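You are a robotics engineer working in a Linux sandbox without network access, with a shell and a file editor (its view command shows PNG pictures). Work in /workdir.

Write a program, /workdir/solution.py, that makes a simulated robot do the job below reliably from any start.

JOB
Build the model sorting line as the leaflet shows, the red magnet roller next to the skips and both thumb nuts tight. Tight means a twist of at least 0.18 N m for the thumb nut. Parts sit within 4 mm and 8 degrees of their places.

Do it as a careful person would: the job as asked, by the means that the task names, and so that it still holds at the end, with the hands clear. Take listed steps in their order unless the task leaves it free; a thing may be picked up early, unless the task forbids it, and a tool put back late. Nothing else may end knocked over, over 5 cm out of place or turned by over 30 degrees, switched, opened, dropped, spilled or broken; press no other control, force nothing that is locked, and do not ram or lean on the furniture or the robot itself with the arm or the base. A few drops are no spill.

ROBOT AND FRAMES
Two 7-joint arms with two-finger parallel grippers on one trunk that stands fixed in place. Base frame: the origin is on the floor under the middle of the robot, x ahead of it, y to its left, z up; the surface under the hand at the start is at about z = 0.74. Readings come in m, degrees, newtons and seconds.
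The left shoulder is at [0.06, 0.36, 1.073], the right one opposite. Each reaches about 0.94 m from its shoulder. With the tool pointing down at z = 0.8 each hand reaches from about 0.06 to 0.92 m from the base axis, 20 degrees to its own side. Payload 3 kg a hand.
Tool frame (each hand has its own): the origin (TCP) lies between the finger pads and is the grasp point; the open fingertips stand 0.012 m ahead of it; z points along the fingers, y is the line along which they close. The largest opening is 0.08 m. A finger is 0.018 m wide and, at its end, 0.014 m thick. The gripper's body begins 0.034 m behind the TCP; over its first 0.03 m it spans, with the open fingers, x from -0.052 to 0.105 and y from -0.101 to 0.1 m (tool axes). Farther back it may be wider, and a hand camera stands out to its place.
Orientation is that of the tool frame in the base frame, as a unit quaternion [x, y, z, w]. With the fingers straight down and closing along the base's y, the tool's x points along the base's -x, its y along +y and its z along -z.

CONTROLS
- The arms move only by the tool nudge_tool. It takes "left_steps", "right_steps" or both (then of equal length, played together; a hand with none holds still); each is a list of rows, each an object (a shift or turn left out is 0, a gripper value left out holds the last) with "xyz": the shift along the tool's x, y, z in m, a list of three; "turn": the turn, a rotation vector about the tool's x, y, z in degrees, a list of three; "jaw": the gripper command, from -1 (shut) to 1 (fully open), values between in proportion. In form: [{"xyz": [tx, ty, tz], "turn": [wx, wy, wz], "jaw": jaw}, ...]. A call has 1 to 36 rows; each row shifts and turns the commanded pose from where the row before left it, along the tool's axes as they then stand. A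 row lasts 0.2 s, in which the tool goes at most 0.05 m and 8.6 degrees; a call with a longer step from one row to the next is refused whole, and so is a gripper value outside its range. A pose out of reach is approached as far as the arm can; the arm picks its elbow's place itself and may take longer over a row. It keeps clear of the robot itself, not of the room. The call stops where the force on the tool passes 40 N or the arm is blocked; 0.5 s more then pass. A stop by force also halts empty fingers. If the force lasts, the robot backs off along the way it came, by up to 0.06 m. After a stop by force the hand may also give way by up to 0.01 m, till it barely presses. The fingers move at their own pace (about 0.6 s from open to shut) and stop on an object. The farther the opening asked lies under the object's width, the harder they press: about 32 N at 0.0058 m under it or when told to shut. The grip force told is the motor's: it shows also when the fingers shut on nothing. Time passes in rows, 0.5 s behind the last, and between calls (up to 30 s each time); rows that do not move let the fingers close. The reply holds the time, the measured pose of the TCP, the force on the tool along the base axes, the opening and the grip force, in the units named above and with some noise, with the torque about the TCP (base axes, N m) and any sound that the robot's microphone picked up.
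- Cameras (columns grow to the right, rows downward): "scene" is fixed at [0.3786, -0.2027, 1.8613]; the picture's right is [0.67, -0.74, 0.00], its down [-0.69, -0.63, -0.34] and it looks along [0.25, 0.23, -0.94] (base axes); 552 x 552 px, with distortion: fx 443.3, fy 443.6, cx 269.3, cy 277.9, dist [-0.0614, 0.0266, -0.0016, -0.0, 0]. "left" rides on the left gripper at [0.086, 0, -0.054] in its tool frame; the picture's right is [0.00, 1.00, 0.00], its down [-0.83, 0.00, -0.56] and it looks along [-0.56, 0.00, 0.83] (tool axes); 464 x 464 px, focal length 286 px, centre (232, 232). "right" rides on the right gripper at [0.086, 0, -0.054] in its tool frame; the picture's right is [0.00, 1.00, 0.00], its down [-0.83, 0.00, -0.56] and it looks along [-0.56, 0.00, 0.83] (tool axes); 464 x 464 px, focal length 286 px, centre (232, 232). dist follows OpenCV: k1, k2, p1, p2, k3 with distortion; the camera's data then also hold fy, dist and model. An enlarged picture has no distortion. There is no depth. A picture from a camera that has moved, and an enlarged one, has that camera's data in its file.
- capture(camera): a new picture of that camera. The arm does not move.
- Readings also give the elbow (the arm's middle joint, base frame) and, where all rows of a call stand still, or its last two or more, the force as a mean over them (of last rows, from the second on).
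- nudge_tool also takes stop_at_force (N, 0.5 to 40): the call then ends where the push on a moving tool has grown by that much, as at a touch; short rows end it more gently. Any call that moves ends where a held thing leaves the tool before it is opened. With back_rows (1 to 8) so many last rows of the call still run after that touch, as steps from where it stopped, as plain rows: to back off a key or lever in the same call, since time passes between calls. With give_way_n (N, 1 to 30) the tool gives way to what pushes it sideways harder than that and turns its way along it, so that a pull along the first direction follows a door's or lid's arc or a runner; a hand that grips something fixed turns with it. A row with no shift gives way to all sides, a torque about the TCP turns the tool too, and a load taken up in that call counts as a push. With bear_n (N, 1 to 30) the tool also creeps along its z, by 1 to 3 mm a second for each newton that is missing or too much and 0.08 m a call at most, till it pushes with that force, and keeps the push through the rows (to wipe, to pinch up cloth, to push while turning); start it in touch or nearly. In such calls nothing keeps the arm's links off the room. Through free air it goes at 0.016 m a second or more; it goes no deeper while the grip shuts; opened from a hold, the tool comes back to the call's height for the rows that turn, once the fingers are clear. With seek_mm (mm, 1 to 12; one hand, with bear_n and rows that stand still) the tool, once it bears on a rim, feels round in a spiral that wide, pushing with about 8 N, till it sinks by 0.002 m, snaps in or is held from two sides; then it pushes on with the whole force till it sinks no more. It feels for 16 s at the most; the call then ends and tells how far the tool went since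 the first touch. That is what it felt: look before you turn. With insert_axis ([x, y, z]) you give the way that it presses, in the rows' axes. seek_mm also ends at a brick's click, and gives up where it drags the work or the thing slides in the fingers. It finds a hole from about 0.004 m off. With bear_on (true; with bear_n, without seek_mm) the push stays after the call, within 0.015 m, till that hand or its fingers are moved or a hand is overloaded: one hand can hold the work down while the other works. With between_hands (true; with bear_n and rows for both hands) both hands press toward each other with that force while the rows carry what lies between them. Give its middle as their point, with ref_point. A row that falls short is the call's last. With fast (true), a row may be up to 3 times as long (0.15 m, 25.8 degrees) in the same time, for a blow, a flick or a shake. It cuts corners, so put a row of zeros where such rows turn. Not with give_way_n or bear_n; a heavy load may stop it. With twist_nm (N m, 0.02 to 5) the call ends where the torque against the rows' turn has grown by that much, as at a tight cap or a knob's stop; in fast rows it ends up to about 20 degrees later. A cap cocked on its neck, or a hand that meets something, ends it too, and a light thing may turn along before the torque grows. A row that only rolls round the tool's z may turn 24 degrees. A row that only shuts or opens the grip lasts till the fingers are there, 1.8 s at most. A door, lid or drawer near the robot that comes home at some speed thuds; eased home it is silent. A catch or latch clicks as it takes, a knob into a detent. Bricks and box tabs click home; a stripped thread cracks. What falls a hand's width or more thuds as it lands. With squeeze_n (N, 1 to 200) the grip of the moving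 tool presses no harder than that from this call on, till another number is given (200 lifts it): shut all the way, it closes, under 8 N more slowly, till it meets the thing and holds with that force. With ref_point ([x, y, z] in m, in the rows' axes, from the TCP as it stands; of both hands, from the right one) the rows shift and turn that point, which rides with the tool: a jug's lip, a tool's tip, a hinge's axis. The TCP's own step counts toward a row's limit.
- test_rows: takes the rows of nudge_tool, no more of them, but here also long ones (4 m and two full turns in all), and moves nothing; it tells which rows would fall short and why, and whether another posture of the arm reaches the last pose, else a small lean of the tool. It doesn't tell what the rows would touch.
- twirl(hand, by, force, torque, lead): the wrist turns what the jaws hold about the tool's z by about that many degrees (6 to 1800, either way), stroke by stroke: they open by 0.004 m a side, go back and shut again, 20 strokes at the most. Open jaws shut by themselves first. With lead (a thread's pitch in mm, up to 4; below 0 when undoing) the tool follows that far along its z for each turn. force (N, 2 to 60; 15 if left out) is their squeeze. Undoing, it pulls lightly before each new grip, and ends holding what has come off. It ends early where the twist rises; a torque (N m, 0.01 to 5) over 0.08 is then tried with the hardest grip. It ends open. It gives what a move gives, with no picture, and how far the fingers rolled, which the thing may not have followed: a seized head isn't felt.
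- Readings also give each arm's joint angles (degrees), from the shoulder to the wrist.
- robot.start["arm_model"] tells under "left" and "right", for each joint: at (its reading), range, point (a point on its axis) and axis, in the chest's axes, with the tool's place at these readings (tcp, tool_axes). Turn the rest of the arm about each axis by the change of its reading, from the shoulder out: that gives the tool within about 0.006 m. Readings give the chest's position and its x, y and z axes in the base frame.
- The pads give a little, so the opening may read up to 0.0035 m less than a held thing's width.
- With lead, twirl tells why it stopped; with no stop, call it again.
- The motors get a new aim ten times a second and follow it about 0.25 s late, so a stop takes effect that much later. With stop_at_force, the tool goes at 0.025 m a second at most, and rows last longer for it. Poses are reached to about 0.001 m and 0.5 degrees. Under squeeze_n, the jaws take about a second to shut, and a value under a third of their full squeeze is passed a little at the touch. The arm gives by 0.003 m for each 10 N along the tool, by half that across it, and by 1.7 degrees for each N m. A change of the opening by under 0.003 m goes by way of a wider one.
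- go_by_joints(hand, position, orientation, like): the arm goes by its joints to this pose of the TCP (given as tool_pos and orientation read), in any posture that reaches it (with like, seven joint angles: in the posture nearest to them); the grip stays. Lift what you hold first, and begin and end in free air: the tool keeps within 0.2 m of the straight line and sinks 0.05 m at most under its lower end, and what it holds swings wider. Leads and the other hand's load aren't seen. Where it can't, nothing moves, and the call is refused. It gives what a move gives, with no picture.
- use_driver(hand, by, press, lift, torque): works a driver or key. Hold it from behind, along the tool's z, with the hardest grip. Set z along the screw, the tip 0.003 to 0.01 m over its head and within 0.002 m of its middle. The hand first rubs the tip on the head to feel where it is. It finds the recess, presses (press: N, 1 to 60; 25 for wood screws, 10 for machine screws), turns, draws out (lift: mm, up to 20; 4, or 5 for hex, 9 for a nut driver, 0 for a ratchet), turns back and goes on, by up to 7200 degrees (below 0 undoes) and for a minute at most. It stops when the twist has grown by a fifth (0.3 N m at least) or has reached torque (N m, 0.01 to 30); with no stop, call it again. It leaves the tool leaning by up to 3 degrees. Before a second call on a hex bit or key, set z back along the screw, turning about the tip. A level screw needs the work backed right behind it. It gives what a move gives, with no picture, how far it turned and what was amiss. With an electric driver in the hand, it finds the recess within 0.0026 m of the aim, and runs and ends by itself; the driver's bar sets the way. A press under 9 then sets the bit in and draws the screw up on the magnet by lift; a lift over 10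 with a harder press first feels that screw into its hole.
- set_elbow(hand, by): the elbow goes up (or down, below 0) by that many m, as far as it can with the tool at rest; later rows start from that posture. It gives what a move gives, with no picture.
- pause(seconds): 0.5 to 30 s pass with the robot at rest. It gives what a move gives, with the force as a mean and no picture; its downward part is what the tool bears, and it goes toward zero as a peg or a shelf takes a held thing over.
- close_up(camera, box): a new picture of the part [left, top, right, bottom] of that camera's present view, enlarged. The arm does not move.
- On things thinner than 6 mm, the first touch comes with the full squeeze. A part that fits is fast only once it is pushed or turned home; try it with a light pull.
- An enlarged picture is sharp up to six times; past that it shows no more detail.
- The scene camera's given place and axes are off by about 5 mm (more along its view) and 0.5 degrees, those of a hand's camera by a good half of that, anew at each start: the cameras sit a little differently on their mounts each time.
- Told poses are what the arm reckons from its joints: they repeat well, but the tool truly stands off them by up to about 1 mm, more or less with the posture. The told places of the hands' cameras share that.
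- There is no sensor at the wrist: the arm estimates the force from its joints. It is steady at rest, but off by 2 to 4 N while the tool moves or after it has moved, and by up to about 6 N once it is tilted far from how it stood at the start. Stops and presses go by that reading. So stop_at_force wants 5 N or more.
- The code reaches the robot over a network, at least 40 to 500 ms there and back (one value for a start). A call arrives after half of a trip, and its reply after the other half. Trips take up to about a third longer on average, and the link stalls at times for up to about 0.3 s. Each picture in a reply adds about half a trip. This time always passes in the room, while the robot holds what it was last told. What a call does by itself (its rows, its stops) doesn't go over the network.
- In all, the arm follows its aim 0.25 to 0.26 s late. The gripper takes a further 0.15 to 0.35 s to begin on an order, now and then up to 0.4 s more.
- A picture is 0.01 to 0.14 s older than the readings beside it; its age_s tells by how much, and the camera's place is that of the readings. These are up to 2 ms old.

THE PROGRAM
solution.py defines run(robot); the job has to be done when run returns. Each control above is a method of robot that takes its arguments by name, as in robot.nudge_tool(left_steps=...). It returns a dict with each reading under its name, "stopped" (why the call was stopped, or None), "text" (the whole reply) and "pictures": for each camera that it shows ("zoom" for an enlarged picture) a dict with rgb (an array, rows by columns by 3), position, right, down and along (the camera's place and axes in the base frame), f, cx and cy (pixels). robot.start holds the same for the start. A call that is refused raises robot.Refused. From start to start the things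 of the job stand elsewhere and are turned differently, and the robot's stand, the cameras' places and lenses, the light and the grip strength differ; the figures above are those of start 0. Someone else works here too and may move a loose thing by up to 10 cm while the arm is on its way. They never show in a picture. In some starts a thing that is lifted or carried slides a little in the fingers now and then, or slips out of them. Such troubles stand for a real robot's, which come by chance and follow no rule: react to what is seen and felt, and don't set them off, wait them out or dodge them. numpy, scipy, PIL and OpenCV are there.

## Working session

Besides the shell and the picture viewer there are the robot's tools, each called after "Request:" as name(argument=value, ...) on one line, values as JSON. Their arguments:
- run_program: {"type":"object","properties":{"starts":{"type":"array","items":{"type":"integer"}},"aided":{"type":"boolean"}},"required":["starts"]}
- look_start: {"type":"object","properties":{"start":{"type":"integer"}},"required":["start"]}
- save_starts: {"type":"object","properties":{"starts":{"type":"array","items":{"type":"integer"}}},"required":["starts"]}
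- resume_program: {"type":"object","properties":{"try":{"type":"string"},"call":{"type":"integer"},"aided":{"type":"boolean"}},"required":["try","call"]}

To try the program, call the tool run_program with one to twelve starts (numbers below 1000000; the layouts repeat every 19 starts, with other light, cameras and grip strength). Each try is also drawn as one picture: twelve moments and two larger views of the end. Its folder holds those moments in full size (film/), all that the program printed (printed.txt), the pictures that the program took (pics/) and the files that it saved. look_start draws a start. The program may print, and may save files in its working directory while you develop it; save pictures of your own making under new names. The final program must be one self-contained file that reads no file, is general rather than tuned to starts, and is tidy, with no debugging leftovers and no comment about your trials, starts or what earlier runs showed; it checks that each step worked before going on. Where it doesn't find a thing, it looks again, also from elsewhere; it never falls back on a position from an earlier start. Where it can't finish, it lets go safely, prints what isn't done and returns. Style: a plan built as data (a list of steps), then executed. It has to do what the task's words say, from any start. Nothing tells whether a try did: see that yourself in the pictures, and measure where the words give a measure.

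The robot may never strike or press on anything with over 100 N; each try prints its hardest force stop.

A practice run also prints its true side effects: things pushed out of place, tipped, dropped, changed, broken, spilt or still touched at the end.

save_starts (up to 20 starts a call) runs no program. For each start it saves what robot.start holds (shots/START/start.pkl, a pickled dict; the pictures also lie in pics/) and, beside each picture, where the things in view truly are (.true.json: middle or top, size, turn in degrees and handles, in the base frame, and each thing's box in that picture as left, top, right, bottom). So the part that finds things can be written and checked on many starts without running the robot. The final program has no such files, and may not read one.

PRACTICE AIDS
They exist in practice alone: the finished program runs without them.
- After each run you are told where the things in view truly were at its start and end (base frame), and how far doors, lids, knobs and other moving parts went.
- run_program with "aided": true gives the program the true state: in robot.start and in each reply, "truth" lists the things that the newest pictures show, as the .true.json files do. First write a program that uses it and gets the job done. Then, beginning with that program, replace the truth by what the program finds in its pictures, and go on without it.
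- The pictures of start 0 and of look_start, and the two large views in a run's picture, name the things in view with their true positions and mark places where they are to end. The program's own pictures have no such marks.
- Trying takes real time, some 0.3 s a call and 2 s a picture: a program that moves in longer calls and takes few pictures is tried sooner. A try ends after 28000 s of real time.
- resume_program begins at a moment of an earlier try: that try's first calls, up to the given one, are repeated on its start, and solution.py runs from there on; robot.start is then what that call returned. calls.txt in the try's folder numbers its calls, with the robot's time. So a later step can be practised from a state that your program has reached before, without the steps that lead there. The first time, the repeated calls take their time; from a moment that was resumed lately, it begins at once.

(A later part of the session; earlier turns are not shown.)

```bash
cd /workdir; cat src/70_job.py
```

```text
# ---------------------------------------------------------------------------
# The job
# ---------------------------------------------------------------------------

class Step(NamedTuple):
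    stage: int  # the leaflet's number
    action: str  # a method of Job
    kind: Kind
    where: str
    seat: np.ndarray  # the pose that the part is to have in the base's frame
    depth: float  # how far (mm) it goes down from where it meets its holder


NOTCH_SEAT = NOTCH_FLOOR - RECESS + 2.8
NUT_SEAT, THREAD, PITCH = PILLAR_TOP + BRIDGE_TOP, 6.2, 1.0
TIGHT, CHECKED = 0.35, 0.28  # N m, the twist that a nut is given and the one that it has to bear afterward
ENDS = (("far", 1), ("near", -1))
PLAN = [
    *(Step(2, "fit", FRAME, f"in the {end} slot", shift(side * SLOT_X, SLOT_Y, -RECESS), RECESS) for end, side in ENDS),
    *(Step(3, "fit", kind, f"in notch {k + 1} from the skips", shift(0, SLOT_Y + (k - 2) * NOTCH_PITCH, NOTCH_SEAT),
           FRAME_TOP - NOTCH_FLOOR) for k, kind in enumerate([MAGNET_ROLLER] + 4 * [ROLLER])),
    Step(4, "fit", YELLOW_SKIP, "in the far pocket", shift(SKIP_X, SKIP_Y, -RECESS), RECESS),
    Step(4, "fit", GREEN_SKIP, "in the near pocket", shift(-SKIP_X, SKIP_Y, -RECESS), RECESS),
    Step(4, "fit", CHUTE, "in the square pocket", shift(0, CHUTE_Y, -RECESS), RECESS),
    *(Step(5, "fit", PILLAR, f"over the {end} stud", shift(side * STUD_X, STUD_Y, 0), STUD_TOP) for end, side in ENDS),
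    Step(6, "fit", BRIDGE, "on the pillars", shift(0, STUD_Y, PILLAR_TOP), STUD_TOP - PILLAR_TOP),
    *(Step(7, "fit", NUT, f"on the {end} stud", shift(side * STUD_X, STUD_Y, NUT_SEAT + THREAD),
           STUD_TOP - NUT_SEAT - THREAD) for end, side in ENDS),
    *(Step(7, "tighten", NUT, f"on the {end} stud", shift(side * STUD_X, STUD_Y, NUT_SEAT), THREAD)
      for end, side in ENDS),
]

FIRST_LOOKS = [(0.63, 0.0), (0.55, 0.0), (0.63, 0.15), (0.63, -0.15), (0.5, 0.25), (0.5, -0.25)]
SURVEY_SPOTS = [(70, 290), (40, -270), (150, -340), (140, -90), (-100, -300), (20, -450), (140, 130), (-130, 0),
                (-100, 300), (20, 480), (0, 0), (230, -300), (-250, -200), (-250, 200)]
SURVEY_ANGLES = [(12, 0), (8, 70), (8, -70), (-12, 0)]
AWKWARD = 4.0  # the cost of a move from which on it pays to make room for it
TRIES = 14


class Impasse(Exception):
    """The job cannot be finished."""


class Job:
    def __init__(self, robot):
        self.arms = [Arm(robot, "right"), Arm(robot, "left")]
        self.bench, self.level = Bench(), 0.748
        self.todo, self.not_found = list(PLAN), 0
        self.setbacks, self.tried = [], []  # those of the present step, and the grasps tried in it
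        self.patience = 0  # at how many setbacks the held part is put down, to be gripped anew

    def arm_for(self, point):
        return self.arms[int(point[1] > self.bench.base[1, 3] + 0.05)]

    def other(self, arm):
        return self.arms[arm is self.arms[0]]

    def holder(self):
        return next((arm for arm in self.arms if arm.held), None)

    # -- getting about --------------------------------------------------------

    def go(self, arm, goal, opening=None, within=4):
        bench = self.bench.under(self.other(arm).bulk())
        arm.move(free_way(bench, arm, goal, max(arm.opening, opening or 0)), within, opening=opening)

    def travel(self, arm, goal, opening=None, within=4):
        self.park(self.other(arm))
        if arm.cramped:
            arm.unwind(lifted(self.rest(arm), 60))
        self.go(arm, goal, opening, within)

    def rest(self, arm):
        return pose((0.42, arm.side * 0.53, self.level + 0.26)) @ turn(Z, -arm.side * 55) @ DOWN

    def park(self, arm):
        if gap(arm.tool, self.rest(arm))[0] > 0.07:
            self.go(arm, self.rest(arm), within=10)
        arm.easy_joints = arm.easy_joints or arm.joints

    def face(self, arm, point, distance, pitch, yaw):
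        """Points an open hand's camera at a point, at another slant if the reach demands it; says if it could."""
        for slant in (0, 12, 24, 36, -12, -24):
            tool = viewpoint(point, distance, pitch - slant, yaw)
            crowded = Obstacles(self.bench.standing()).clearance(gripper(tool, WIDEST), 25 * MM) < 25 * MM
            if arm.strain(tool) < 1 and not crowded:
                with contextlib.suppress(Setback):
                    self.travel(arm, tool, WIDEST, within=10)
                    return True
        return False

    # -- finding things -------------------------------------------------------

    def get_bearings(self):
        """Calibrates each camera on the base, makes the two arms agree on where that is, and finds the leaflet."""
        first, second = self.arms
        if not self.find_base(first):
            raise Impasse("the base was not found")
        base = self.bench.base
        if not self.find_base(second):
            raise Impasse("the second camera did not find the base")
        second.offset = base[:3, 3] - self.bench.base[:3, 3]
        second.call("pause", seconds=0.5)
        self.bench.base = self.bench.first_base = base
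        for arm in (second, first):
            if self.face(arm, moved(base, LEAFLET_FACE), 0.46, -30, 0):
                return self.bench.find_leaflet(arm.look())
        raise Impasse("the leaflet could not be looked at")

    def find_base(self, arm):
        """Looks for the base from one spot after another, and says whether it was found."""
        bench, mount = self.bench, arm.mount
        for spot in ([] if bench.base is None else [bench.base[:2, 3]]) + FIRST_LOOKS:
            for _ in range(2):
                view = self.face(arm, (*spot, self.level), 0.31, 8, 0) and arm.look(balance=True)
                rough = bench.find_base(view, self.level) if view else None
                if rough is None:
                    break
                if np.linalg.norm(rough[:2, 3] - spot) < 0.075:
                    fit = arm.calibrate(view, rough)
                    if fit.support > 0.83:
                        bench.base = bench.first_base = fit.place
                        self.level = moved(fit.place, Z * BOARD_TOP * MM)[2]
                        return True
                    arm.mount = mount
                spot = rough[:2, 3]
        return False

    def survey(self, kinds, angles):
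        """Looks from one spot after another, first where a part was last, until none of the kinds is lacking."""
        bench = self.bench
        for pitch, yaw in angles:
            last = [thing.middle for thing in bench.loose if thing.doubted and thing.kind in kinds]
            for point in last + [moved(bench.base, np.array([x, y, 0]) * MM) for x, y in SURVEY_SPOTS]:
                if not any(bench.lacking(kind) for kind in kinds):
                    return
                arm = self.arm_for(point)
                if self.face(arm, np.r_[point[:2], self.level + 0.015], 0.3, pitch, yaw):
                    bench.scan(arm)

    def look_closer(self, thing):
        """Examines a part, from straight above if others would hide it."""
        def cover(view):
            eye = moved(viewpoint(thing.middle, *view, 0), NOMINAL_MOUNT[:3, 3])
            corners = moved(thing.place, thing.kind.shape.corners)
            return round(3 * hidden(eye, corners, self.bench.in_sight(thing)).mean())

        arm, views = self.arm_for(thing.middle), sorted(itertools.product((0.2, 0.26), (0, 30)), key=cover)
        if thing in self.bench.loose and any(self.face(arm, thing.middle, *view, 0) for view in views):
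            self.bench.examine(arm, thing)

    def take_stock(self, kind):
        """Looks for all that has gone missing, and at length for a kind of which none is at hand."""
        bench = self.bench
        for thing in [thing for thing in bench.loose if thing.doubted]:
            self.look_closer(thing)
        if sum(map(bench.lacking, KIT)) > self.not_found:
            self.survey(KIT, SURVEY_ANGLES[:1])
        for angle in SURVEY_ANGLES[::-1]:
            if not bench.at_hand(kind):
                bench.elusive = kind
                self.survey([kind], [angle])
        bench.elusive = None
        bench.loose = [thing for thing in bench.loose if not thing.doubted]
        self.not_found = sum(map(bench.lacking, KIT))
        if not bench.at_hand(kind):
            raise Impasse(f"no {kind.name} is to be found")

    # -- taking ---------------------------------------------------------------

    def choose(self, step):
        """The move that serves a step best. Where another part hinders it, that one is dealt with first."""
        bench, seat = self.bench, self.bench.base @ step.seat
        in_way = bench.in_way(step.kind, seat)
        things = [thing for thing in in_way if thing.kind is step.kind][:1] or bench.at_hand(step.kind)
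        for thing in in_way:
            if thing not in things:
                if not self.make_room(thing, step):
                    self.drag(thing)
                raise Setback(f"the {thing.kind.name} lies where the {step.kind.name} goes")
        spots = [seat[:3, 3]] + [thing.middle for thing in things]
        near = {np.linalg.norm(other.middle - spots, axis=1).min(): other for other in bench.without(*things).loose}
        near = [near[distance] for distance in sorted(near) if distance < 0.16]
        for planner in (best_move, roundabout) if self.setbacks else (best_move,):
            def plan(*gone):
                return planner(self.arms, bench.without(*gone), things, seat, self.tried)

            move = plan()
            if move is None or (move.cost > AWKWARD and planner is best_move):
                for other in hindrances(plan, near, move.cost - 2 if move else np.inf):
                    if self.make_room(other, step):
                        raise Setback(f"the {other.kind.name} was in the way")
            if move:
                return move
        stuck = f"no {step.kind.name} can be taken as it was seen to lie"
        if stuck not in self.setbacks:
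            for thing in things:
                self.look_closer(thing)
        elif not any(map(self.drag, things)) and not any(self.make_room(other, step) for other in near):
            raise Impasse(stuck)
        raise Setback(stuck)

    def make_room(self, thing, step):
        """Puts a part's own step first, if that belongs to the same stage, or the part aside; says if either can be."""
        for other in self.todo:
            if other.kind is thing.kind is not step.kind and other.stage == step.stage and len(self.setbacks) < 3:
                self.todo.insert(0, self.todo.pop(self.todo.index(other)))
                return True
        for move in ways_to_take(self.arms, self.bench, thing, self.tried):
            if spare_stance(self.bench, move.arm, Held(thing.kind, move.grasp), [Z, thing.place[2, :3]], margin=3):
                self.take(move)
                return self.put_down(move.arm)
        return False

    def drag(self, thing):
        """Draws a part into the open under the fingertips; says whether there was room for that."""
        plan = best_drag(self.arms, self.bench, thing)
        if plan:
            arm, tool, step = plan
            self.travel(arm, lifted(tool, 15), opening=0, within=2)
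            arm.glide([lifted(tool, -6)], step=3, stop_at_force=6)
            pressed = lifted(arm.tool, -1.5)
            arm.glide([pressed, pose(step) @ pressed], step=4, stop_at_force=25)
            thing.place, thing.doubted = pose(step) @ thing.place, True
            arm.move([lifted(arm.tool, 50)], within=5)
        return plan is not None

    def take(self, move):
        (arm, thing, grasp, _), bench, kind = move, self.bench, move.thing.kind
        self.tried.append(grasp)
        for looks in range(4):
            stance = Site(bench, kind, thing.place, thing, margin=2).stance(arm, grasp)
            if stance is None:
                raise Setback(f"there is no room to take the {kind.name}")
            distance, angle = gap(arm.tool, way_out(stance.tool)[1])
            if looks and distance < 12 * MM and angle < 12:
                break
            with bench.venture(stance.tool):
                self.travel(arm, way_out(stance.tool)[1], stance.opening)
            if not bench.examine(arm, thing):
                raise Setback(f"the {kind.name} is not where it was")
        else:
            raise Setback(f"the {kind.name} is seen in a new place at each look")
        with bench.venture(stance.tool):
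            arm.grip(stance.tool, stance.opening, grasp.width)
        bench.loose.remove(thing)
        arm.held, self.patience = Held(kind, grasp), len(self.setbacks) + 2
        arm.glide([lifted(arm.tool, mm) for mm in (3, 7, 12, 20, 35, 50)])
        arm.measure_held(arm.look(), bench.in_sight())

    def put_down(self, arm, upright=False):
        """Sets the held part down where there is room, as nearly upright as it can be; says whether it did."""
        kind, ((_, place),) = arm.held.kind, arm.load()
        stance = spare_stance(self.bench, arm, arm.held, [Z] if upright else [*kind.rests, place[2, :3]], margin=1)
        if stance:
            self.travel(arm, lifted(stance.tool, 20))
            arm.glide([lifted(stance.tool, -8)], step=3, stop_at_force=6)
            self.release(arm, stance.opening)
        return stance is not None

    def lower_here(self, arm):
        """Sets the held part on whatever is under it."""
        arm.glide([pose(Z * (self.level - arm.tool[2, 3])) @ arm.tool], step=5, stop_at_force=6)
        self.release(arm, arm.opening + 8 * MM)

    def release(self, arm, opening):
        kind, ((_, place),) = arm.held.kind, arm.load()
        self.bench.loose.append(Thing(kind, place, doubted=True))
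        arm.let_go(opening)

    def hand_over(self, giver, seat):
        """Passes the held part to the other hand, so that it can go into the seat; says whether it did."""
        bench, taker, kind = self.bench, self.other(giver), giver.held.kind
        plan = best_handover(bench, giver, giver.held, taker, grasps_for(bench, taker, kind, seat))
        if plan:
            self.travel(giver, plan.place @ giver.held.grasp.tool)
            giver.measure_held(giver.look(), [])
            (shape, place), = giver.load()
            self.go(taker, way_out(place @ plan.grasp.tool)[1], plan.taker_opening)
            close = taker.close_up(taker.look(), moved(place, shape.corners))
            giving = gripper(giver.tool, giver.opening)
            fit = fit_shape(shape, place, [close], firmness(2, 1, pose(shape.centre)), giving)
            place = fit.place if fit.support > WELL_SEEN else place
            taker.grip(place @ plan.grasp.tool, plan.taker_opening, plan.grasp.width)
            taker.held, self.patience = Held(kind, plan.grasp), len(self.setbacks) + 3
            giver.let_go(plan.giver_opening)
        return plan is not None

    # -- setting in -----------------------------------------------------------

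    def seating(self, arm, step, swing=180):
        """The stance that seats the held part. Where there is none, the part has to be gripped anew."""
        (kind, grasp), seat = arm.held, self.bench.base @ step.seat
        stance = None if grasp.makeshift else Site(self.bench, kind, seat, margin=1).stance(arm, grasp, swing=swing)
        if stance is None:
            if not self.put_down(arm, upright=True) and not self.hand_over(arm, seat):
                self.put_down(arm)
            raise Setback(f"the {kind.name} could not go in as it was held")
        return stance

    def aim(self, arm, step):
        """Brings the part over its holder, measures both in one view, and returns the stance that seats it."""
        bench, astray = self.bench, "the base was not where it had been"
        self.travel(arm, lifted(self.seating(arm, step).tool, step.depth + 22))
        view = arm.look()
        arm.measure_held(view, bench.in_sight())
        holder = moved(bench.base @ lifted(step.seat, step.depth), step.kind.shape.corners * (1, 1, 0))
        if not bench.refit_base([view, arm.close_up(view, holder)], arm.load()) and astray not in self.setbacks:
            self.find_base(self.other(arm))
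            raise Setback(astray)
        return self.seating(arm, step, swing=20)

    def lower(self, arm, step, stance):
        """Lowers the part into its holder, feeling for the way in where it is blocked."""
        def above_seat():
            (shape, place), = arm.load()
            return (moved(place, shape.centre) - moved(seat, shape.centre))[2] / MM

        def target(height):
            """The seating pose at a height, shifted so that the part's foot is right in spite of the wrist's lag."""
            lag = (arm.tool[:3, :3] - stance.tool[:3, :3]) @ moved(inverse(stance.tool), seat[:3, 3])
            return pose(-lag * (1, 1, 0) / 2) @ lifted(stance.tool, height)

        seat = self.bench.base @ step.seat
        arm.move([lifted(stance.tool, step.depth + 9)], step=10)
        arm.move([target(step.depth + 3)], within=1, step=3)
        for height, pace in [(step.depth - 7, 2), (6, 5)] * (step.depth > 15) + [(-1.5, 2)]:
            if above_seat() < height + 1:
                continue
            blocked = arm.glide([target(height)], step=pace, stop_at_force=8)
            for search in ({}, {"seek_mm": 3}, {}):
                if blocked and above_seat() > max(height, 0) + 2.2:
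                    arm.press(8, **search)
            if above_seat() > max(height, 0) + 2.2:
                arm.glide([lifted(arm.tool, step.depth + 12 - above_seat())], step=5)
                raise Setback(f"the {step.kind.name} does not go in")

    def confirm(self, arm, step, thing):
        """Checks by eye, from a second side if need be, that the part stays in its seat with the hand clear."""
        def seated():
            fit = bench.sight(arm.look(), kind, starts, thing)
            thing.place, thing.doubted = fit.place, fit.support < WELL_SEEN
            return bench.adopt(kind, step.seat)

        bench, kind, place = self.bench, step.kind, thing.place
        starts = [kind.nearest_twin(place, bench.base @ step.seat), place, lifted(place, 4)]
        if not (seated() or self.face(arm, thing.middle, 0.22, 0, 0) and seated()):
            raise Setback(f"the {kind.name} is not seen {step.where}")

    # -- the plan's actions ---------------------------------------------------

    def fit(self, step):
        bench, arm = self.bench, self.holder()
        if arm and (arm.held.kind is not step.kind or len(self.setbacks) >= self.patience):
            self.put_down(arm)
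        if self.holder() is None:
            self.take_stock(step.kind)
            if bench.adopt(step.kind, step.seat):
                return
            self.take(self.choose(step))
        arm = self.holder()
        stance = self.aim(arm, step)
        self.lower(arm, step, stance)
        self.release(arm, stance.opening)
        self.confirm(arm, step, bench.loose[-1])

    def tighten(self, step):
        """Runs a nut down its stud, and checks that it ends on the bridge and bears the twist."""
        def height():
            seat = bench.base @ step.seat
            starts = [lifted(seat, mm) @ turn(Z, yaw) for mm in (0, THREAD / 2, THREAD) for yaw in (0, 15)]
            fit = bench.without(nut).sight(arm.look(), NUT, starts)
            if fit.support < WELL_SEEN:
                raise Setback(f"the {NUT.name} is not seen {step.where}")
            return float(np.clip((fit.place[2, 3] - seat[2, 3]) / MM, 0, THREAD))

        def grip_at(mm):
            tools = lifted(bench.base @ step.seat, mm) @ NUT.twins @ grasp.tool
            return min(tools, key=lambda tool: abs(arm.posture(tool)[1]))

        bench, arm = self.bench, self.arms[len(self.setbacks) // 2 % 2]
        grasp = min(NUT.grasps, key=lambda grasp: grasp.cost)
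        opening = grasp.width + 11 * MM
        nut = min(bench.built, key=lambda part: gap(part.seat, step.seat)[0])
        self.travel(arm, way_out(grip_at(THREAD))[1], opening)
        bench.refit_base([arm.look()])
        above = height()
        arm.grip(grip_at(above), opening, grasp.width)
        try:
            arm.nudge([{"turn": [0, 0, 15]}] * 4 + [{}], bear_n=4, twist_nm=TIGHT)  # catches the thread
            arm.screw(above + 1.5, PITCH, TIGHT)
            tight = arm.screw(0.5, PITCH, CHECKED)
        finally:
            arm.let_go(opening)
        if height() > 2 or not tight:
            raise Setback(f"the {NUT.name} {step.where} is not tight")
        nut.seat = step.seat

    # -- running the plan -----------------------------------------------------

    def work(self):
        """Does the steps in turn, trying again after a setback."""
        while self.todo:
            step = self.todo[0]
            try:
                getattr(self, step.action)(step)
                self.todo, self.setbacks, self.tried = self.todo[1:], [], []
            except Setback as setback:
                print(f"Setback: {setback}")
                self.setbacks.append(str(setback))
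                self.note_losses(step)
                if len(self.setbacks) >= TRIES:
                    raise Impasse(setback) from setback

    def note_losses(self, step):
        """Expects a part that left the fingers on the ground below, or in its seat if it was right over that."""
        bench = self.bench
        bench.upset = True
        for arm in self.arms:
            if arm.lost:
                (kind, place), arm.lost = arm.lost, None
                expected = kind.nearest_twin(place, bench.base @ step.seat)
                if kind is not step.kind or np.linalg.norm((expected - place)[:2, 3]) > 4 * MM:
                    below = bench.floor_under(moved(place, kind.shape.centre))
                    expected = kind.resting(pose(rotation=place[:3, :3]), below)
                bench.loose.append(Thing(kind, expected, doubted=True))

    def finish(self):
        """Puts down what is still held, and takes the hands away."""
        for arm in sorted(self.arms, key=lambda arm: arm.held is None):
            for way in (self.put_down, self.put_down, self.lower_here):
                with contextlib.suppress(Setback):
                    if arm.held:
                        way(arm)
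            with contextlib.suppress(Setback):
                self.park(arm)


def run(robot):
    job = Job(robot)
    try:
        job.get_bearings()
        job.work()
    except (Impasse, Setback) as reason:
        print(f"Stopped: {reason}")
    finally:
        job.finish()
    for step in job.todo:
        print(f"Not done: {step.action} the {step.kind.name} {step.where}")
```

Request:
run_program(starts=[212,214,216,219,223,226,228,229,232,236,240,244])

```text
start 212: the program ran to its end; ended at 1162 s after 419 calls; force stops 0; side effects: none; picture: runs/037_start212/film.png
truly, at the start (base frame, m): side frame middle [0.722, 0.325, 0.779], turned -90.0 degrees; pillar middle [0.765, -0.26, 0.79], turned -90.0 degrees; green skip middle [0.721, -0.109, 0.768], turned -155.0 degrees; side frame middle [0.778, 0.325, 0.779], turned -90.0 degrees; pillar middle [0.765, -0.32, 0.79], turned -90.0 degrees; yellow skip middle [0.662, -0.206, 0.768], turned 50.0 degrees; roller middle [0.625, 0.404, 0.762], turned -90.0 degrees; roller middle [0.625, 0.324, 0.762], turned -90.0 degrees; roller middle [0.625, 0.284, 0.762], turned -90.0 degrees; roller middle [0.625, 0.244, 0.762], turned -90.0 degrees; magnet roller middle [0.625, 0.364, 0.762], turned -90.0 degrees; feed chute middle [0.761, -0.387, 0.79], turned -98.0 degrees; camera bridge middle [0.496, -0.203, 0.757], turned 150.0 degrees; thumb nut middle [0.6, -0.185, 0.756], turned -90.0 degrees; thumb nut middle [0.6, -0.255, 0.756], turned -90.0 degrees; sorting line base middle [0.6, 0.033, 0.809], turned -90.0 degrees
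truly, at the end (base frame, m): side frame middle [0.567, 0.038, 0.782], turned -90.0 degrees; pillar middle [0.545, 0.056, 0.806], turned -74.0 degrees; green skip middle [0.568, -0.094, 0.774], turned -90.0 degrees; side frame middle [0.634, 0.038, 0.782], turned -90.0 degrees; pillar middle [0.657, 0.057, 0.806], turned -81.0 degrees; yellow skip middle [0.634, -0.094, 0.774], turned 90.0 degrees; roller middle [0.6, 0.002, 0.802], turned -90.0 degrees; roller middle [0.6, 0.11, 0.802], turned -90.0 degrees; roller middle [0.601, 0.073, 0.802], turned -90.0 degrees; roller middle [0.601, 0.038, 0.802], turned -90.0 degrees; magnet roller middle [0.6, -0.034, 0.802], turned -90.0 degrees; feed chute middle [0.6, 0.158, 0.804], turned -90.0 degrees; camera bridge middle [0.601, 0.056, 0.859], turned 90.0 degrees; thumb nut middle [0.544, 0.056, 0.865], turned -95.0 degrees; thumb nut middle [0.656, 0.057, 0.865], turned -135.0 degrees; orange t-shirt middle [0.604, 0.607, 0.77], its own corners (two of the hem, then the upper outer ends) [[0.636, 0.618, 0.748], [0.61, 0.625, 0.741], [0.546, 0.693, 0.741], [0.631, 0.507, 0.742]], the middle of its top edge [0.56, 0.59, 0.742], 22% lying open
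Setback: the camera bridge does not go in

start 214: the program ran to its end; ended at 1017 s after 407 calls; force stops 0; side effects: none; picture: runs/037_start214/film.png
truly, at the start (base frame, m): side frame middle [0.722, 0.275, 0.779], turned -90.0 degrees; pillar middle [0.765, -0.31, 0.79], turned -90.0 degrees; green skip middle [0.68, -0.235, 0.768], turned -90.0 degrees; side frame middle [0.778, 0.275, 0.779], turned -90.0 degrees; pillar middle [0.765, -0.37, 0.79], turned -90.0 degrees; yellow skip middle [0.68, -0.31, 0.768], turned -90.0 degrees; roller middle [0.625, 0.354, 0.762], turned -90.0 degrees; roller middle [0.625, 0.274, 0.762], turned -90.0 degrees; roller middle [0.625, 0.234, 0.762], turned -90.0 degrees; roller middle [0.625, 0.194, 0.762], turned -90.0 degrees; magnet roller middle [0.625, 0.314, 0.762], turned -90.0 degrees; feed chute middle [0.842, -0.31, 0.79], turned -171.0 degrees; camera bridge middle [0.645, -0.377, 0.767], turned -90.0 degrees; thumb nut middle [0.543, -0.225, 0.756], turned -151.0 degrees; thumb nut middle [0.541, -0.288, 0.756], turned -35.0 degrees; sorting line base middle [0.6, -0.017, 0.809], turned -90.0 degrees
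truly, at the end (base frame, m): side frame middle [0.634, -0.011, 0.782], turned -90.0 degrees; pillar middle [0.655, 0.007, 0.806], turned -89.0 degrees; green skip middle [0.567, -0.143, 0.774], turned -90.0 degrees; side frame middle [0.566, -0.011, 0.782], turned 90.0 degrees; pillar middle [0.544, 0.007, 0.806], turned -63.0 degrees; yellow skip middle [0.633, -0.143, 0.774], turned -90.0 degrees; roller middle [0.6, -0.047, 0.802], turned -89.0 degrees; roller middle [0.6, 0.061, 0.802], turned -90.0 degrees; roller middle [0.6, 0.025, 0.802], turned -90.0 degrees; roller middle [0.601, -0.011, 0.802], turned -90.0 degrees; magnet roller middle [0.6, -0.082, 0.802], turned -90.0 degrees; feed chute middle [0.599, 0.109, 0.804], turned -90.0 degrees; camera bridge middle [0.6, 0.006, 0.859], turned -90.0 degrees; thumb nut middle [0.544, 0.007, 0.865], turned 173.0 degrees; thumb nut middle [0.656, 0.007, 0.865], turned -66.0 degrees; orange t-shirt middle [0.604, 0.557, 0.77], its own corners (two of the hem, then the upper outer ends) [[0.636, 0.568, 0.748], [0.61, 0.575, 0.741], [0.546, 0.643, 0.741], [0.631, 0.457, 0.742]], the middle of its top edge [0.56, 0.54, 0.742], 22% lying open

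start 216: the program ran to its end; ended at 1135 s after 432 calls; force stops 0; side effects: none; picture: runs/037_start216/film.png
truly, at the start (base frame, m): side frame middle [0.722, 0.325, 0.779], turned -90.0 degrees; pillar middle [0.765, -0.26, 0.79], turned -90.0 degrees; green skip middle [0.68, -0.185, 0.768], turned -90.0 degrees; side frame middle [0.778, 0.325, 0.779], turned -90.0 degrees; pillar middle [0.765, -0.32, 0.79], turned -90.0 degrees; yellow skip middle [0.665, -0.261, 0.768], turned 46.0 degrees; roller middle [0.625, 0.404, 0.762], turned -90.0 degrees; roller middle [0.625, 0.324, 0.762], turned -90.0 degrees; roller middle [0.625, 0.284, 0.762], turned -90.0 degrees; roller middle [0.625, 0.244, 0.762], turned -90.0 degrees; magnet roller middle [0.625, 0.364, 0.762], turned -90.0 degrees; feed chute middle [0.729, -0.091, 0.798], turned -31.0 degrees; camera bridge middle [0.802, -0.409, 0.755], turned -112.0 degrees; thumb nut middle [0.517, -0.161, 0.756], turned 97.0 degrees; thumb nut middle [0.514, -0.281, 0.756], turned -87.0 degrees; sorting line base middle [0.6, 0.033, 0.809], turned -90.0 degrees
truly, at the end (base frame, m): side frame middle [0.635, 0.04, 0.782], turned 90.0 degrees; pillar middle [0.656, 0.058, 0.806], turned -81.0 degrees; green skip middle [0.569, -0.093, 0.774], turned -90.0 degrees; side frame middle [0.567, 0.04, 0.782], turned -90.0 degrees; pillar middle [0.545, 0.058, 0.806], turned -82.0 degrees; yellow skip middle [0.634, -0.092, 0.774], turned 90.0 degrees; roller middle [0.601, 0.004, 0.802], turned -90.0 degrees; roller middle [0.601, 0.112, 0.802], turned -90.0 degrees; roller middle [0.601, 0.077, 0.802], turned -90.0 degrees; roller middle [0.602, 0.039, 0.802], turned -90.0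 degrees; magnet roller middle [0.601, -0.032, 0.802], turned -90.0 degrees; feed chute middle [0.6, 0.16, 0.804], turned -90.0 degrees; camera bridge middle [0.601, 0.058, 0.859], turned -90.0 degrees; thumb nut middle [0.657, 0.058, 0.865], turned 56.0 degrees; thumb nut middle [0.545, 0.058, 0.865], turned -126.0 degrees; orange t-shirt middle [0.604, 0.607, 0.77], its own corners (two of the hem, then the upper outer ends) [[0.636, 0.618, 0.748], [0.61, 0.625, 0.741], [0.546, 0.693, 0.741], [0.631, 0.507, 0.742]], the middle of its top edge [0.56, 0.59, 0.742], 22% lying open
Setback: the side frame slipped out of the fingers
Setback: the side frame is not where it was

start 219: the program ran to its end; ended at 1044 s after 429 calls; force stops 0; side effects: none; picture: runs/037_start219/film.png
truly, at the start (base frame, m): side frame middle [0.722, 0.325, 0.779], turned -90.0 degrees; pillar middle [0.765, -0.26, 0.79], turned -90.0 degrees; green skip middle [0.741, -0.082, 0.768], turned -74.0 degrees; side frame middle [0.778, 0.325, 0.779], turned -90.0 degrees; pillar middle [0.765, -0.32, 0.79], turned -90.0 degrees; yellow skip middle [0.667, -0.251, 0.768], turned 95.0 degrees; roller middle [0.625, 0.404, 0.762], turned -90.0 degrees; roller middle [0.625, 0.324, 0.762], turned -90.0 degrees; roller middle [0.625, 0.284, 0.762], turned -90.0 degrees; roller middle [0.625, 0.244, 0.762], turned -90.0 degrees; magnet roller middle [0.625, 0.364, 0.762], turned -90.0 degrees; feed chute middle [0.453, -0.234, 0.764], turned 178.0 degrees; camera bridge middle [0.533, -0.324, 0.763], turned 68.0 degrees; thumb nut middle [0.645, -0.199, 0.756], turned 178.0 degrees; thumb nut middle [0.6, -0.255, 0.756], turned -90.0 degrees; orange t-shirt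 middle [0.604, 0.607, 0.77], its own corners (two of the hem, then the upper outer ends) [[0.636, 0.618, 0.748], [0.61, 0.625, 0.741], [0.546, 0.693, 0.741], [0.631, 0.507, 0.742]], the middle of its top edge [0.56, 0.59, 0.742], 22% lying open
truly, at the end (base frame, m): side frame middle [0.634, 0.038, 0.782], turned -90.0 degrees; pillar middle [0.656, 0.057, 0.806], turned -75.0 degrees; green skip middle [0.568, -0.094, 0.774], turned -90.0 degrees; side frame middle [0.566, 0.038, 0.782], turned 90.0 degrees; pillar middle [0.545, 0.057, 0.806], turned -79.0 degrees; yellow skip middle [0.633, -0.094, 0.774], turned 90.0 degrees; roller middle [0.6, 0.003, 0.802], turned -90.0 degrees; roller middle [0.6, 0.038, 0.802], turned -90.0 degrees; roller middle [0.6, 0.111, 0.802], turned -90.0 degrees; roller middle [0.601, 0.074, 0.802], turned -90.0 degrees; magnet roller middle [0.601, -0.033, 0.802], turned -90.0 degrees; feed chute middle [0.6, 0.159, 0.804], turned -90.0 degrees; camera bridge middle [0.6, 0.056, 0.859], turned 90.0 degrees; thumb nut middle [0.544, 0.057, 0.865], turned 116.0 degrees; thumb nut middle [0.656, 0.057, 0.865], turned -121.0 degrees; orange t-shirt middle [0.604, 0.607, 0.77], its own corners (two of the hem, then the upper outer ends) [[0.636, 0.618, 0.748], [0.61, 0.625, 0.741], [0.546, 0.693, 0.741], [0.631, 0.507, 0.742]], the middle of its top edge [0.56, 0.59, 0.742], 22% lying open
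Setback: no feed chute can be taken as it was seen to lie
Setback: the feed chute could not go in as it was held

start 223: the program ran to its end; ended at 973 s after 417 calls; force stops 0; side effects: none; picture: runs/037_start223/film.png
truly, at the start (base frame, m): side frame middle [0.722, 0.325, 0.779], turned -90.0 degrees; pillar middle [0.765, -0.26, 0.79], turned -90.0 degrees; green skip middle [0.666, -0.177, 0.768], turned -32.0 degrees; side frame middle [0.778, 0.325, 0.779], turned -90.0 degrees; pillar middle [0.765, -0.32, 0.79], turned -90.0 degrees; yellow skip middle [0.68, -0.26, 0.768], turned -90.0 degrees; roller middle [0.625, 0.405, 0.762], turned -90.0 degrees; roller middle [0.625, 0.325, 0.762], turned -90.0 degrees; roller middle [0.625, 0.285, 0.762], turned -90.0 degrees; roller middle [0.625, 0.245, 0.762], turned -90.0 degrees; magnet roller middle [0.625, 0.365, 0.762], turned -90.0 degrees; feed chute middle [0.75, 0.013, 0.798], turned -132.0 degrees; camera bridge middle [0.816, -0.376, 0.755], turned -81.0 degrees; thumb nut middle [0.562, -0.174, 0.756], turned 175.0 degrees; thumb nut middle [0.523, -0.305, 0.756], turned 140.0 degrees; sorting line base middle [0.6, 0.033, 0.809], turned -90.0 degrees
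truly, at the end (base frame, m): side frame middle [0.566, 0.039, 0.782], turned -90.0 degrees; pillar middle [0.656, 0.058, 0.806], turned -74.0 degrees; green skip middle [0.568, -0.094, 0.774], turned 90.0 degrees; side frame middle [0.634, 0.039, 0.782], turned -90.0 degrees; pillar middle [0.544, 0.057, 0.806], turned -81.0 degrees; yellow skip middle [0.634, -0.093, 0.774], turned -90.0 degrees; roller middle [0.6, 0.002, 0.802], turned -90.0 degrees; roller middle [0.599, 0.111, 0.802], turned -89.0 degrees; roller middle [0.6, 0.074, 0.802], turned -90.0 degrees; roller middle [0.601, 0.038, 0.802], turned -90.0 degrees; magnet roller middle [0.6, -0.033, 0.802], turned -90.0 degrees; feed chute middle [0.599, 0.159, 0.804], turned -90.0 degrees; camera bridge middle [0.6, 0.058, 0.859], turned -90.0 degrees; thumb nut middle [0.544, 0.057, 0.865], turned 176.0 degrees; thumb nut middle [0.656, 0.057, 0.865], turned 116.0 degrees; orange t-shirt middle [0.604, 0.607, 0.77], its own corners (two of the hem, then the upper outer ends) [[0.636, 0.618, 0.748], [0.61, 0.625, 0.741], [0.545, 0.693, 0.741], [0.631, 0.507, 0.742]], the middle of its top edge [0.56, 0.59, 0.742], 22% lying open

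start 226: the program ran to its end; ended at 985 s after 414 calls; force stops 0; side effects: none; picture: runs/037_start226/film.png
truly, at the start (base frame, m): side frame middle [0.772, 0.225, 0.779], turned -90.0 degrees; pillar middle [0.815, -0.36, 0.79], turned -90.0 degrees; green skip middle [0.714, -0.291, 0.768], turned -135.0 degrees; side frame middle [0.828, 0.225, 0.779], turned -90.0 degrees; pillar middle [0.815, -0.42, 0.79], turned -90.0 degrees; yellow skip middle [0.73, -0.36, 0.768], turned -90.0 degrees; roller middle [0.675, 0.304, 0.762], turned -90.0 degrees; roller middle [0.675, 0.224, 0.762], turned -90.0 degrees; roller middle [0.675, 0.184, 0.762], turned -90.0 degrees; roller middle [0.675, 0.144, 0.762], turned -90.0 degrees; magnet roller middle [0.675, 0.264, 0.762], turned -90.0 degrees; feed chute middle [0.775, -0.089, 0.798], turned -98.0 degrees; camera bridge middle [0.899, -0.456, 0.755], turned -44.0 degrees; thumb nut middle [0.567, -0.26, 0.756], turned 35.0 degrees; thumb nut middle [0.601, -0.344, 0.756], turned -23.0 degrees; orange t-shirt middle [0.654, 0.507, 0.77], its own corners (two of the hem, then the upper outer ends) [[0.686, 0.518, 0.748], [0.66, 0.525, 0.741], [0.596, 0.593, 0.741], [0.681, 0.407, 0.742]], the middle of its top edge [0.61, 0.49, 0.742], 22% lying open
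truly, at the end (base frame, m): side frame middle [0.683, -0.061, 0.782], turned -90.0 degrees; pillar middle [0.594, -0.043, 0.806], turned -63.0 degrees; green skip middle [0.616, -0.193, 0.774], turned -90.0 degrees; side frame middle [0.615, -0.061, 0.782], turned -90.0 degrees; pillar middle [0.705, -0.043, 0.806], turned -78.0 degrees; yellow skip middle [0.682, -0.194, 0.774], turned -90.0 degrees; roller middle [0.65, -0.097, 0.802], turned -90.0 degrees; roller middle [0.65, 0.011, 0.802], turned -90.0 degrees; roller middle [0.65, -0.025, 0.802], turned -90.0 degrees; roller middle [0.65, -0.061, 0.802], turned -90.0 degrees; magnet roller middle [0.649, -0.132, 0.802], turned -90.0 degrees; feed chute middle [0.649, 0.059, 0.804], turned -90.0 degrees; camera bridge middle [0.649, -0.043, 0.859], turned -90.0 degrees; thumb nut middle [0.593, -0.043, 0.865], turned -8.0 degrees; thumb nut middle [0.705, -0.043, 0.865], turned -34.0 degrees; orange t-shirt middle [0.654, 0.507, 0.77], its own corners (two of the hem, then the upper outer ends) [[0.686, 0.518, 0.748], [0.66, 0.525, 0.741], [0.596, 0.593, 0.741], [0.681, 0.407, 0.742]], the middle of its top edge [0.61, 0.49, 0.742], 22% lying open

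start 228: the program ran to its end; ended at 1086 s after 422 calls; force stops 0; side effects: none; picture: runs/037_start228/film.png
truly, at the start (base frame, m): side frame middle [0.722, 0.325, 0.779], turned -90.0 degrees; pillar middle [0.765, -0.26, 0.79], turned -90.0 degrees; green skip middle [0.68, -0.193, 0.768], turned 91.0 degrees; side frame middle [0.778, 0.325, 0.779], turned -90.0 degrees; pillar middle [0.765, -0.32, 0.79], turned -90.0 degrees; yellow skip middle [0.647, -0.358, 0.768], turned -176.0 degrees; roller middle [0.625, 0.405, 0.762], turned -90.0 degrees; roller middle [0.625, 0.325, 0.762], turned -90.0 degrees; roller middle [0.625, 0.285, 0.762], turned -90.0 degrees; roller middle [0.625, 0.245, 0.762], turned -90.0 degrees; magnet roller middle [0.625, 0.365, 0.762], turned -90.0 degrees; feed chute middle [0.758, 0.041, 0.798], turned 164.0 degrees; camera bridge middle [0.824, -0.392, 0.756], turned 5.0 degrees; thumb nut middle [0.574, -0.193, 0.756], turned 26.0 degrees; thumb nut middle [0.5, -0.279, 0.749], turned 27.0 degrees; sorting line base middle [0.6, 0.033, 0.809], turned -90.0 degrees
truly, at the end (base frame, m): side frame middle [0.634, 0.039, 0.782], turned -90.0 degrees; pillar middle [0.656, 0.057, 0.806], turned -90.0 degrees; green skip middle [0.568, -0.093, 0.774], turned 90.0 degrees; side frame middle [0.566, 0.039, 0.782], turned 90.0 degrees; pillar middle [0.544, 0.057, 0.806], turned -65.0 degrees; yellow skip middle [0.634, -0.092, 0.774], turned -90.0 degrees; roller middle [0.6, 0.003, 0.802], turned -90.0 degrees; roller middle [0.6, 0.111, 0.802], turned -90.0 degrees; roller middle [0.599, 0.074, 0.802], turned -90.0 degrees; roller middle [0.6, 0.038, 0.802], turned -90.0 degrees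; magnet roller middle [0.601, -0.033, 0.802], turned -90.0 degrees; feed chute middle [0.6, 0.159, 0.804], turned -90.0 degrees; camera bridge middle [0.6, 0.057, 0.859], turned -89.0 degrees; thumb nut middle [0.656, 0.058, 0.865], turned 25.0 degrees; thumb nut middle [0.544, 0.057, 0.865], turned -3.0 degrees; orange t-shirt middle [0.604, 0.607, 0.77], its own corners (two of the hem, then the upper outer ends) [[0.636, 0.618, 0.748], [0.61, 0.625, 0.741], [0.545, 0.693, 0.741], [0.631, 0.507, 0.742]], the middle of its top edge [0.56, 0.59, 0.742], 22% lying open

start 229: the program ran to its end; ended at 994 s after 425 calls; force stops 0; side effects: none; picture: runs/037_start229/film.png
truly, at the start (base frame, m): side frame middle [0.722, 0.375, 0.779], turned -90.0 degrees; pillar middle [0.765, -0.21, 0.79], turned -90.0 degrees; green skip middle [0.68, -0.135, 0.768], turned -90.0 degrees; side frame middle [0.778, 0.375, 0.779], turned -90.0 degrees; pillar middle [0.765, -0.27, 0.79], turned -90.0 degrees; yellow skip middle [0.68, -0.21, 0.768], turned -90.0 degrees; roller middle [0.625, 0.454, 0.762], turned -90.0 degrees; roller middle [0.625, 0.374, 0.762], turned -90.0 degrees; roller middle [0.625, 0.334, 0.762], turned -90.0 degrees; roller middle [0.625, 0.294, 0.762], turned -90.0 degrees; magnet roller middle [0.625, 0.414, 0.762], turned -90.0 degrees; feed chute middle [0.602, -0.136, 0.798], turned 70.0 degrees; camera bridge middle [0.832, -0.294, 0.755], turned -173.0 degrees; thumb nut middle [0.513, -0.178, 0.756], turned -88.0 degrees; thumb nut middle [0.61, -0.237, 0.756], turned 32.0 degrees; orange t-shirt middle [0.604, 0.657, 0.77], its own corners (two of the hem, then the upper outer ends) [[0.636, 0.668,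 0.748], [0.61, 0.675, 0.741], [0.546, 0.743, 0.741], [0.631, 0.557, 0.742]], the middle of its top edge [0.56, 0.64, 0.742], 22% lying open
truly, at the end (base frame, m): side frame middle [0.634, 0.088, 0.782], turned -90.0 degrees; pillar middle [0.656, 0.107, 0.806], turned -59.0 degrees; green skip middle [0.568, -0.044, 0.774], turned -90.0 degrees; side frame middle [0.566, 0.088, 0.782], turned 90.0 degrees; pillar middle [0.544, 0.107, 0.806], turned -72.0 degrees; yellow skip middle [0.633, -0.043, 0.774], turned 90.0 degrees; roller middle [0.601, 0.052, 0.802], turned -90.0 degrees; roller middle [0.6, 0.088, 0.802], turned -90.0 degrees; roller middle [0.6, 0.161, 0.802], turned -90.0 degrees; roller middle [0.601, 0.124, 0.802], turned -90.0 degrees; magnet roller middle [0.6, 0.016, 0.802], turned -90.0 degrees; feed chute middle [0.6, 0.209, 0.804], turned -90.0 degrees; camera bridge middle [0.6, 0.107, 0.859], turned 90.0 degrees; thumb nut middle [0.656, 0.107, 0.865], turned -131.0 degrees; thumb nut middle [0.544, 0.107, 0.865], turned -6.0 degrees; orange t-shirt middle [0.604, 0.657, 0.77], its own corners (two of the hem, then the upper outer ends) [[0.636, 0.668, 0.748], [0.61, 0.675, 0.741], [0.546, 0.743, 0.741], [0.631, 0.557, 0.742]], the middle of its top edge [0.56, 0.64, 0.742], 22% lying open
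Setback: the feed chute was in the way

start 232: the program ran to its end; ended at 1079 s after 432 calls; force stops 0; side effects: none; picture: runs/037_start232/film.png
truly, at the start (base frame, m): side frame middle [0.772, 0.275, 0.779], turned -90.0 degrees; pillar middle [0.815, -0.31, 0.79], turned -90.0 degrees; green skip middle [0.73, -0.235, 0.768], turned -90.0 degrees; side frame middle [0.828, 0.275, 0.779], turned -90.0 degrees; pillar middle [0.815, -0.37, 0.79], turned -90.0 degrees; yellow skip middle [0.75, -0.328, 0.768], turned -95.0 degrees; roller middle [0.675, 0.355, 0.762], turned -90.0 degrees; roller middle [0.675, 0.275, 0.762], turned -90.0 degrees; roller middle [0.675, 0.235, 0.762], turned -90.0 degrees; roller middle [0.675, 0.195, 0.762], turned -90.0 degrees; magnet roller middle [0.675, 0.315, 0.762], turned -90.0 degrees; feed chute middle [0.83, -0.12, 0.798], turned -78.0 degrees; camera bridge middle [0.593, -0.336, 0.763], turned 13.0 degrees; thumb nut middle [0.65, -0.235, 0.756], turned -90.0 degrees; thumb nut middle [0.65, -0.305, 0.756], turned -90.0 degrees; sorting line base middle [0.65, -0.017, 0.809], turned -90.0 degrees
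truly, at the end (base frame, m): side frame middle [0.683, -0.011, 0.782], turned -90.0 degrees; pillar middle [0.593, 0.007, 0.806], turned -71.0 degrees; green skip middle [0.617, -0.143, 0.774], turned -90.0 degrees; side frame middle [0.615, -0.011, 0.782], turned 90.0 degrees; pillar middle [0.705, 0.007, 0.806], turned -60.0 degrees; yellow skip middle [0.683, -0.143, 0.774], turned 90.0 degrees; roller middle [0.649, -0.047, 0.802], turned -90.0 degrees; roller middle [0.65, -0.012, 0.802], turned -90.0 degrees; roller middle [0.649, 0.061, 0.802], turned -90.0 degrees; roller middle [0.65, 0.024, 0.802], turned -90.0 degrees; magnet roller middle [0.649, -0.083, 0.802], turned -90.0 degrees; feed chute middle [0.649, 0.109, 0.804], turned -90.0 degrees; camera bridge middle [0.649, 0.008, 0.859], turned -90.0 degrees; thumb nut middle [0.593, 0.007, 0.865], turned -152.0 degrees; thumb nut middle [0.705, 0.007, 0.865], turned -125.0 degrees; orange t-shirt middle [0.654, 0.557, 0.77], its own corners (two of the hem, then the upper outer ends) [[0.686, 0.568, 0.748], [0.66, 0.575, 0.741], [0.596, 0.643, 0.741], [0.681, 0.457, 0.742]], the middle of its top edge [0.61, 0.54, 0.742], 22% lying open
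Setback: the yellow skip is not where it was
Setback: the pillar does not go in

start 236: the program ran to its end; ended at 1027 s after 420 calls; force stops 0; side effects: none; picture: runs/037_start236/film.png
truly, at the start (base frame, m): side frame middle [0.722, 0.325, 0.779], turned -90.0 degrees; pillar middle [0.765, -0.26, 0.79], turned -90.0 degrees; green skip middle [0.68, -0.185, 0.768], turned -90.0 degrees; side frame middle [0.778, 0.325, 0.779], turned -90.0 degrees; pillar middle [0.765, -0.32, 0.79], turned -90.0 degrees; yellow skip middle [0.659, -0.266, 0.768], turned 28.0 degrees; roller middle [0.625, 0.405, 0.762], turned -90.0 degrees; roller middle [0.625, 0.325, 0.762], turned -90.0 degrees; roller middle [0.625, 0.285, 0.762], turned -90.0 degrees; roller middle [0.625, 0.245, 0.762], turned -90.0 degrees; magnet roller middle [0.625, 0.365, 0.762], turned -90.0 degrees; feed chute middle [0.606, -0.166, 0.798], turned -3.0 degrees; camera bridge middle [0.645, -0.327, 0.767], turned -90.0 degrees; thumb nut middle [0.538, -0.17, 0.756], turned -177.0 degrees; thumb nut middle [0.574, -0.228, 0.756], turned -118.0 degrees; sorting line base middle [0.6, 0.033, 0.809], turned -90.0 degrees
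truly, at the end (base frame, m): side frame middle [0.566, 0.039, 0.782], turned -90.0 degrees; pillar middle [0.544, 0.058, 0.806], turned -81.0 degrees; green skip middle [0.567, -0.094, 0.774], turned -90.0 degrees; side frame middle [0.634, 0.039, 0.782], turned -90.0 degrees; pillar middle [0.656, 0.057, 0.806], turned -68.0 degrees; yellow skip middle [0.633, -0.093, 0.774], turned 90.0 degrees; roller middle [0.6, 0.002, 0.802], turned -90.0 degrees; roller middle [0.599, 0.11, 0.802], turned -90.0 degrees; roller middle [0.6, 0.074, 0.802], turned -90.0 degrees; roller middle [0.599, 0.038, 0.802], turned -90.0 degrees; magnet roller middle [0.6, -0.032, 0.802], turned -90.0 degrees; feed chute middle [0.599, 0.16, 0.804], turned -90.0 degrees; camera bridge middle [0.6, 0.057, 0.859], turned -90.0 degrees; thumb nut middle [0.655, 0.057, 0.865], turned 150.0 degrees; thumb nut middle [0.543, 0.057, 0.865], turned -152.0 degrees; orange t-shirt middle [0.604, 0.607, 0.77], its own corners (two of the hem, then the upper outer ends) [[0.636, 0.618, 0.748], [0.61, 0.625, 0.741], [0.545, 0.693, 0.741], [0.631, 0.507, 0.742]], the middle of its top edge [0.56, 0.59, 0.742], 22% lying open
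Setback: the feed chute was in the way
Setback: the camera bridge slipped out of the fingers

start 240: the program ran to its end; ended at 953 s after 409 calls; force stops 0; side effects: none; picture: runs/037_start240/film.png
truly, at the start (base frame, m): side frame middle [0.722, 0.375, 0.779], turned -90.0 degrees; pillar middle [0.765, -0.21, 0.79], turned -90.0 degrees; green skip middle [0.674, -0.119, 0.768], turned -77.0 degrees; side frame middle [0.778, 0.375, 0.779], turned -90.0 degrees; pillar middle [0.765, -0.27, 0.79], turned -90.0 degrees; yellow skip middle [0.65, -0.239, 0.768], turned -107.0 degrees; roller middle [0.625, 0.454, 0.762], turned -90.0 degrees; roller middle [0.625, 0.374, 0.762], turned -90.0 degrees; roller middle [0.625, 0.334, 0.762], turned -90.0 degrees; roller middle [0.625, 0.294, 0.762], turned -90.0 degrees; magnet roller middle [0.625, 0.414, 0.762], turned -90.0 degrees; feed chute middle [0.739, 0.036, 0.798], turned 25.0 degrees; camera bridge middle [0.664, -0.346, 0.753], turned -85.0 degrees; thumb nut middle [0.53, -0.13, 0.756], turned -161.0 degrees; thumb nut middle [0.526, -0.23, 0.756], turned -153.0 degrees; sorting line base middle [0.6, 0.083, 0.809], turned -90.0 degrees
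truly, at the end (base frame, m): side frame middle [0.633, 0.089, 0.782], turned 90.0 degrees; pillar middle [0.543, 0.107, 0.806], turned -81.0 degrees; green skip middle [0.567, -0.043, 0.774], turned -90.0 degrees; side frame middle [0.566, 0.088, 0.782], turned 90.0 degrees; pillar middle [0.655, 0.107, 0.806], turned -80.0 degrees; yellow skip middle [0.633, -0.043, 0.774], turned -90.0 degrees; roller middle [0.6, 0.053, 0.802], turned -90.0 degrees; roller middle [0.6, 0.161, 0.802], turned -90.0 degrees; roller middle [0.599, 0.124, 0.802], turned -90.0 degrees; roller middle [0.6, 0.088, 0.802], turned -90.0 degrees; magnet roller middle [0.6, 0.017, 0.802], turned -90.0 degrees; feed chute middle [0.599, 0.209, 0.804], turned -90.0 degrees; camera bridge middle [0.599, 0.107, 0.859], turned -90.0 degrees; thumb nut middle [0.655, 0.107, 0.865], turned 173.0 degrees; thumb nut middle [0.543, 0.107, 0.865], turned 174.0 degrees; orange t-shirt middle [0.604, 0.657, 0.77], its own corners (two of the hem, then the upper outer ends) [[0.636, 0.668, 0.748], [0.61, 0.675, 0.741], [0.546, 0.743, 0.741], [0.631, 0.557, 0.742]], the middle of its top edge [0.56, 0.64, 0.742], 22% lying open

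start 244: the program ran to its end; ended at 992 s after 413 calls; force stops 0; side effects: none; picture: runs/037_start244/film.png
truly, at the start (base frame, m): side frame middle [0.772, 0.375, 0.779], turned -90.0 degrees; pillar middle [0.815, -0.21, 0.79], turned -90.0 degrees; green skip middle [0.77, -0.038, 0.768], turned 172.0 degrees; side frame middle [0.828, 0.375, 0.779], turned -90.0 degrees; pillar middle [0.815, -0.27, 0.79], turned -90.0 degrees; yellow skip middle [0.73, -0.21, 0.768], turned -90.0 degrees; roller middle [0.675, 0.454, 0.762], turned -90.0 degrees; roller middle [0.675, 0.374, 0.762], turned -90.0 degrees; roller middle [0.675, 0.334, 0.762], turned -90.0 degrees; roller middle [0.675, 0.294, 0.762], turned -90.0 degrees; magnet roller middle [0.675, 0.414, 0.762], turned -90.0 degrees; feed chute middle [0.882, -0.268, 0.79], turned -109.0 degrees; camera bridge middle [0.717, -0.296, 0.767], turned 70.0 degrees; thumb nut middle [0.618, -0.13, 0.756], turned 149.0 degrees; thumb nut middle [0.669, -0.208, 0.756], turned -90.0 degrees; sorting line base middle [0.65, 0.083, 0.809], turned -90.0 degrees
truly, at the end (base frame, m): side frame middle [0.617, 0.089, 0.782], turned -90.0 degrees; pillar middle [0.595, 0.107, 0.806], turned -83.0 degrees; green skip middle [0.619, -0.043, 0.774], turned -90.0 degrees; side frame middle [0.685, 0.089, 0.782], turned -90.0 degrees; pillar middle [0.707, 0.108, 0.806], turned -82.0 degrees; yellow skip middle [0.684, -0.043, 0.774], turned -90.0 degrees; roller middle [0.651, 0.053, 0.802], turned -90.0 degrees; roller middle [0.651, 0.161, 0.802], turned -89.0 degrees; roller middle [0.651, 0.124, 0.802], turned -90.0 degrees; roller middle [0.651, 0.089, 0.802], turned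 -90.0 degrees; magnet roller middle [0.651, 0.017, 0.802], turned -90.0 degrees; feed chute middle [0.65, 0.209, 0.804], turned -90.0 degrees; camera bridge middle [0.65, 0.107, 0.859], turned 91.0 degrees; thumb nut middle [0.706, 0.107, 0.865], turned 149.0 degrees; thumb nut middle [0.594, 0.107, 0.865], turned -127.0 degrees; orange t-shirt middle [0.654, 0.657, 0.77], its own corners (two of the hem, then the upper outer ends) [[0.686, 0.668, 0.748], [0.66, 0.675, 0.741], [0.596, 0.743, 0.741], [0.681, 0.557, 0.742]], the middle of its top edge [0.61, 0.64, 0.742], 22% lying open
```

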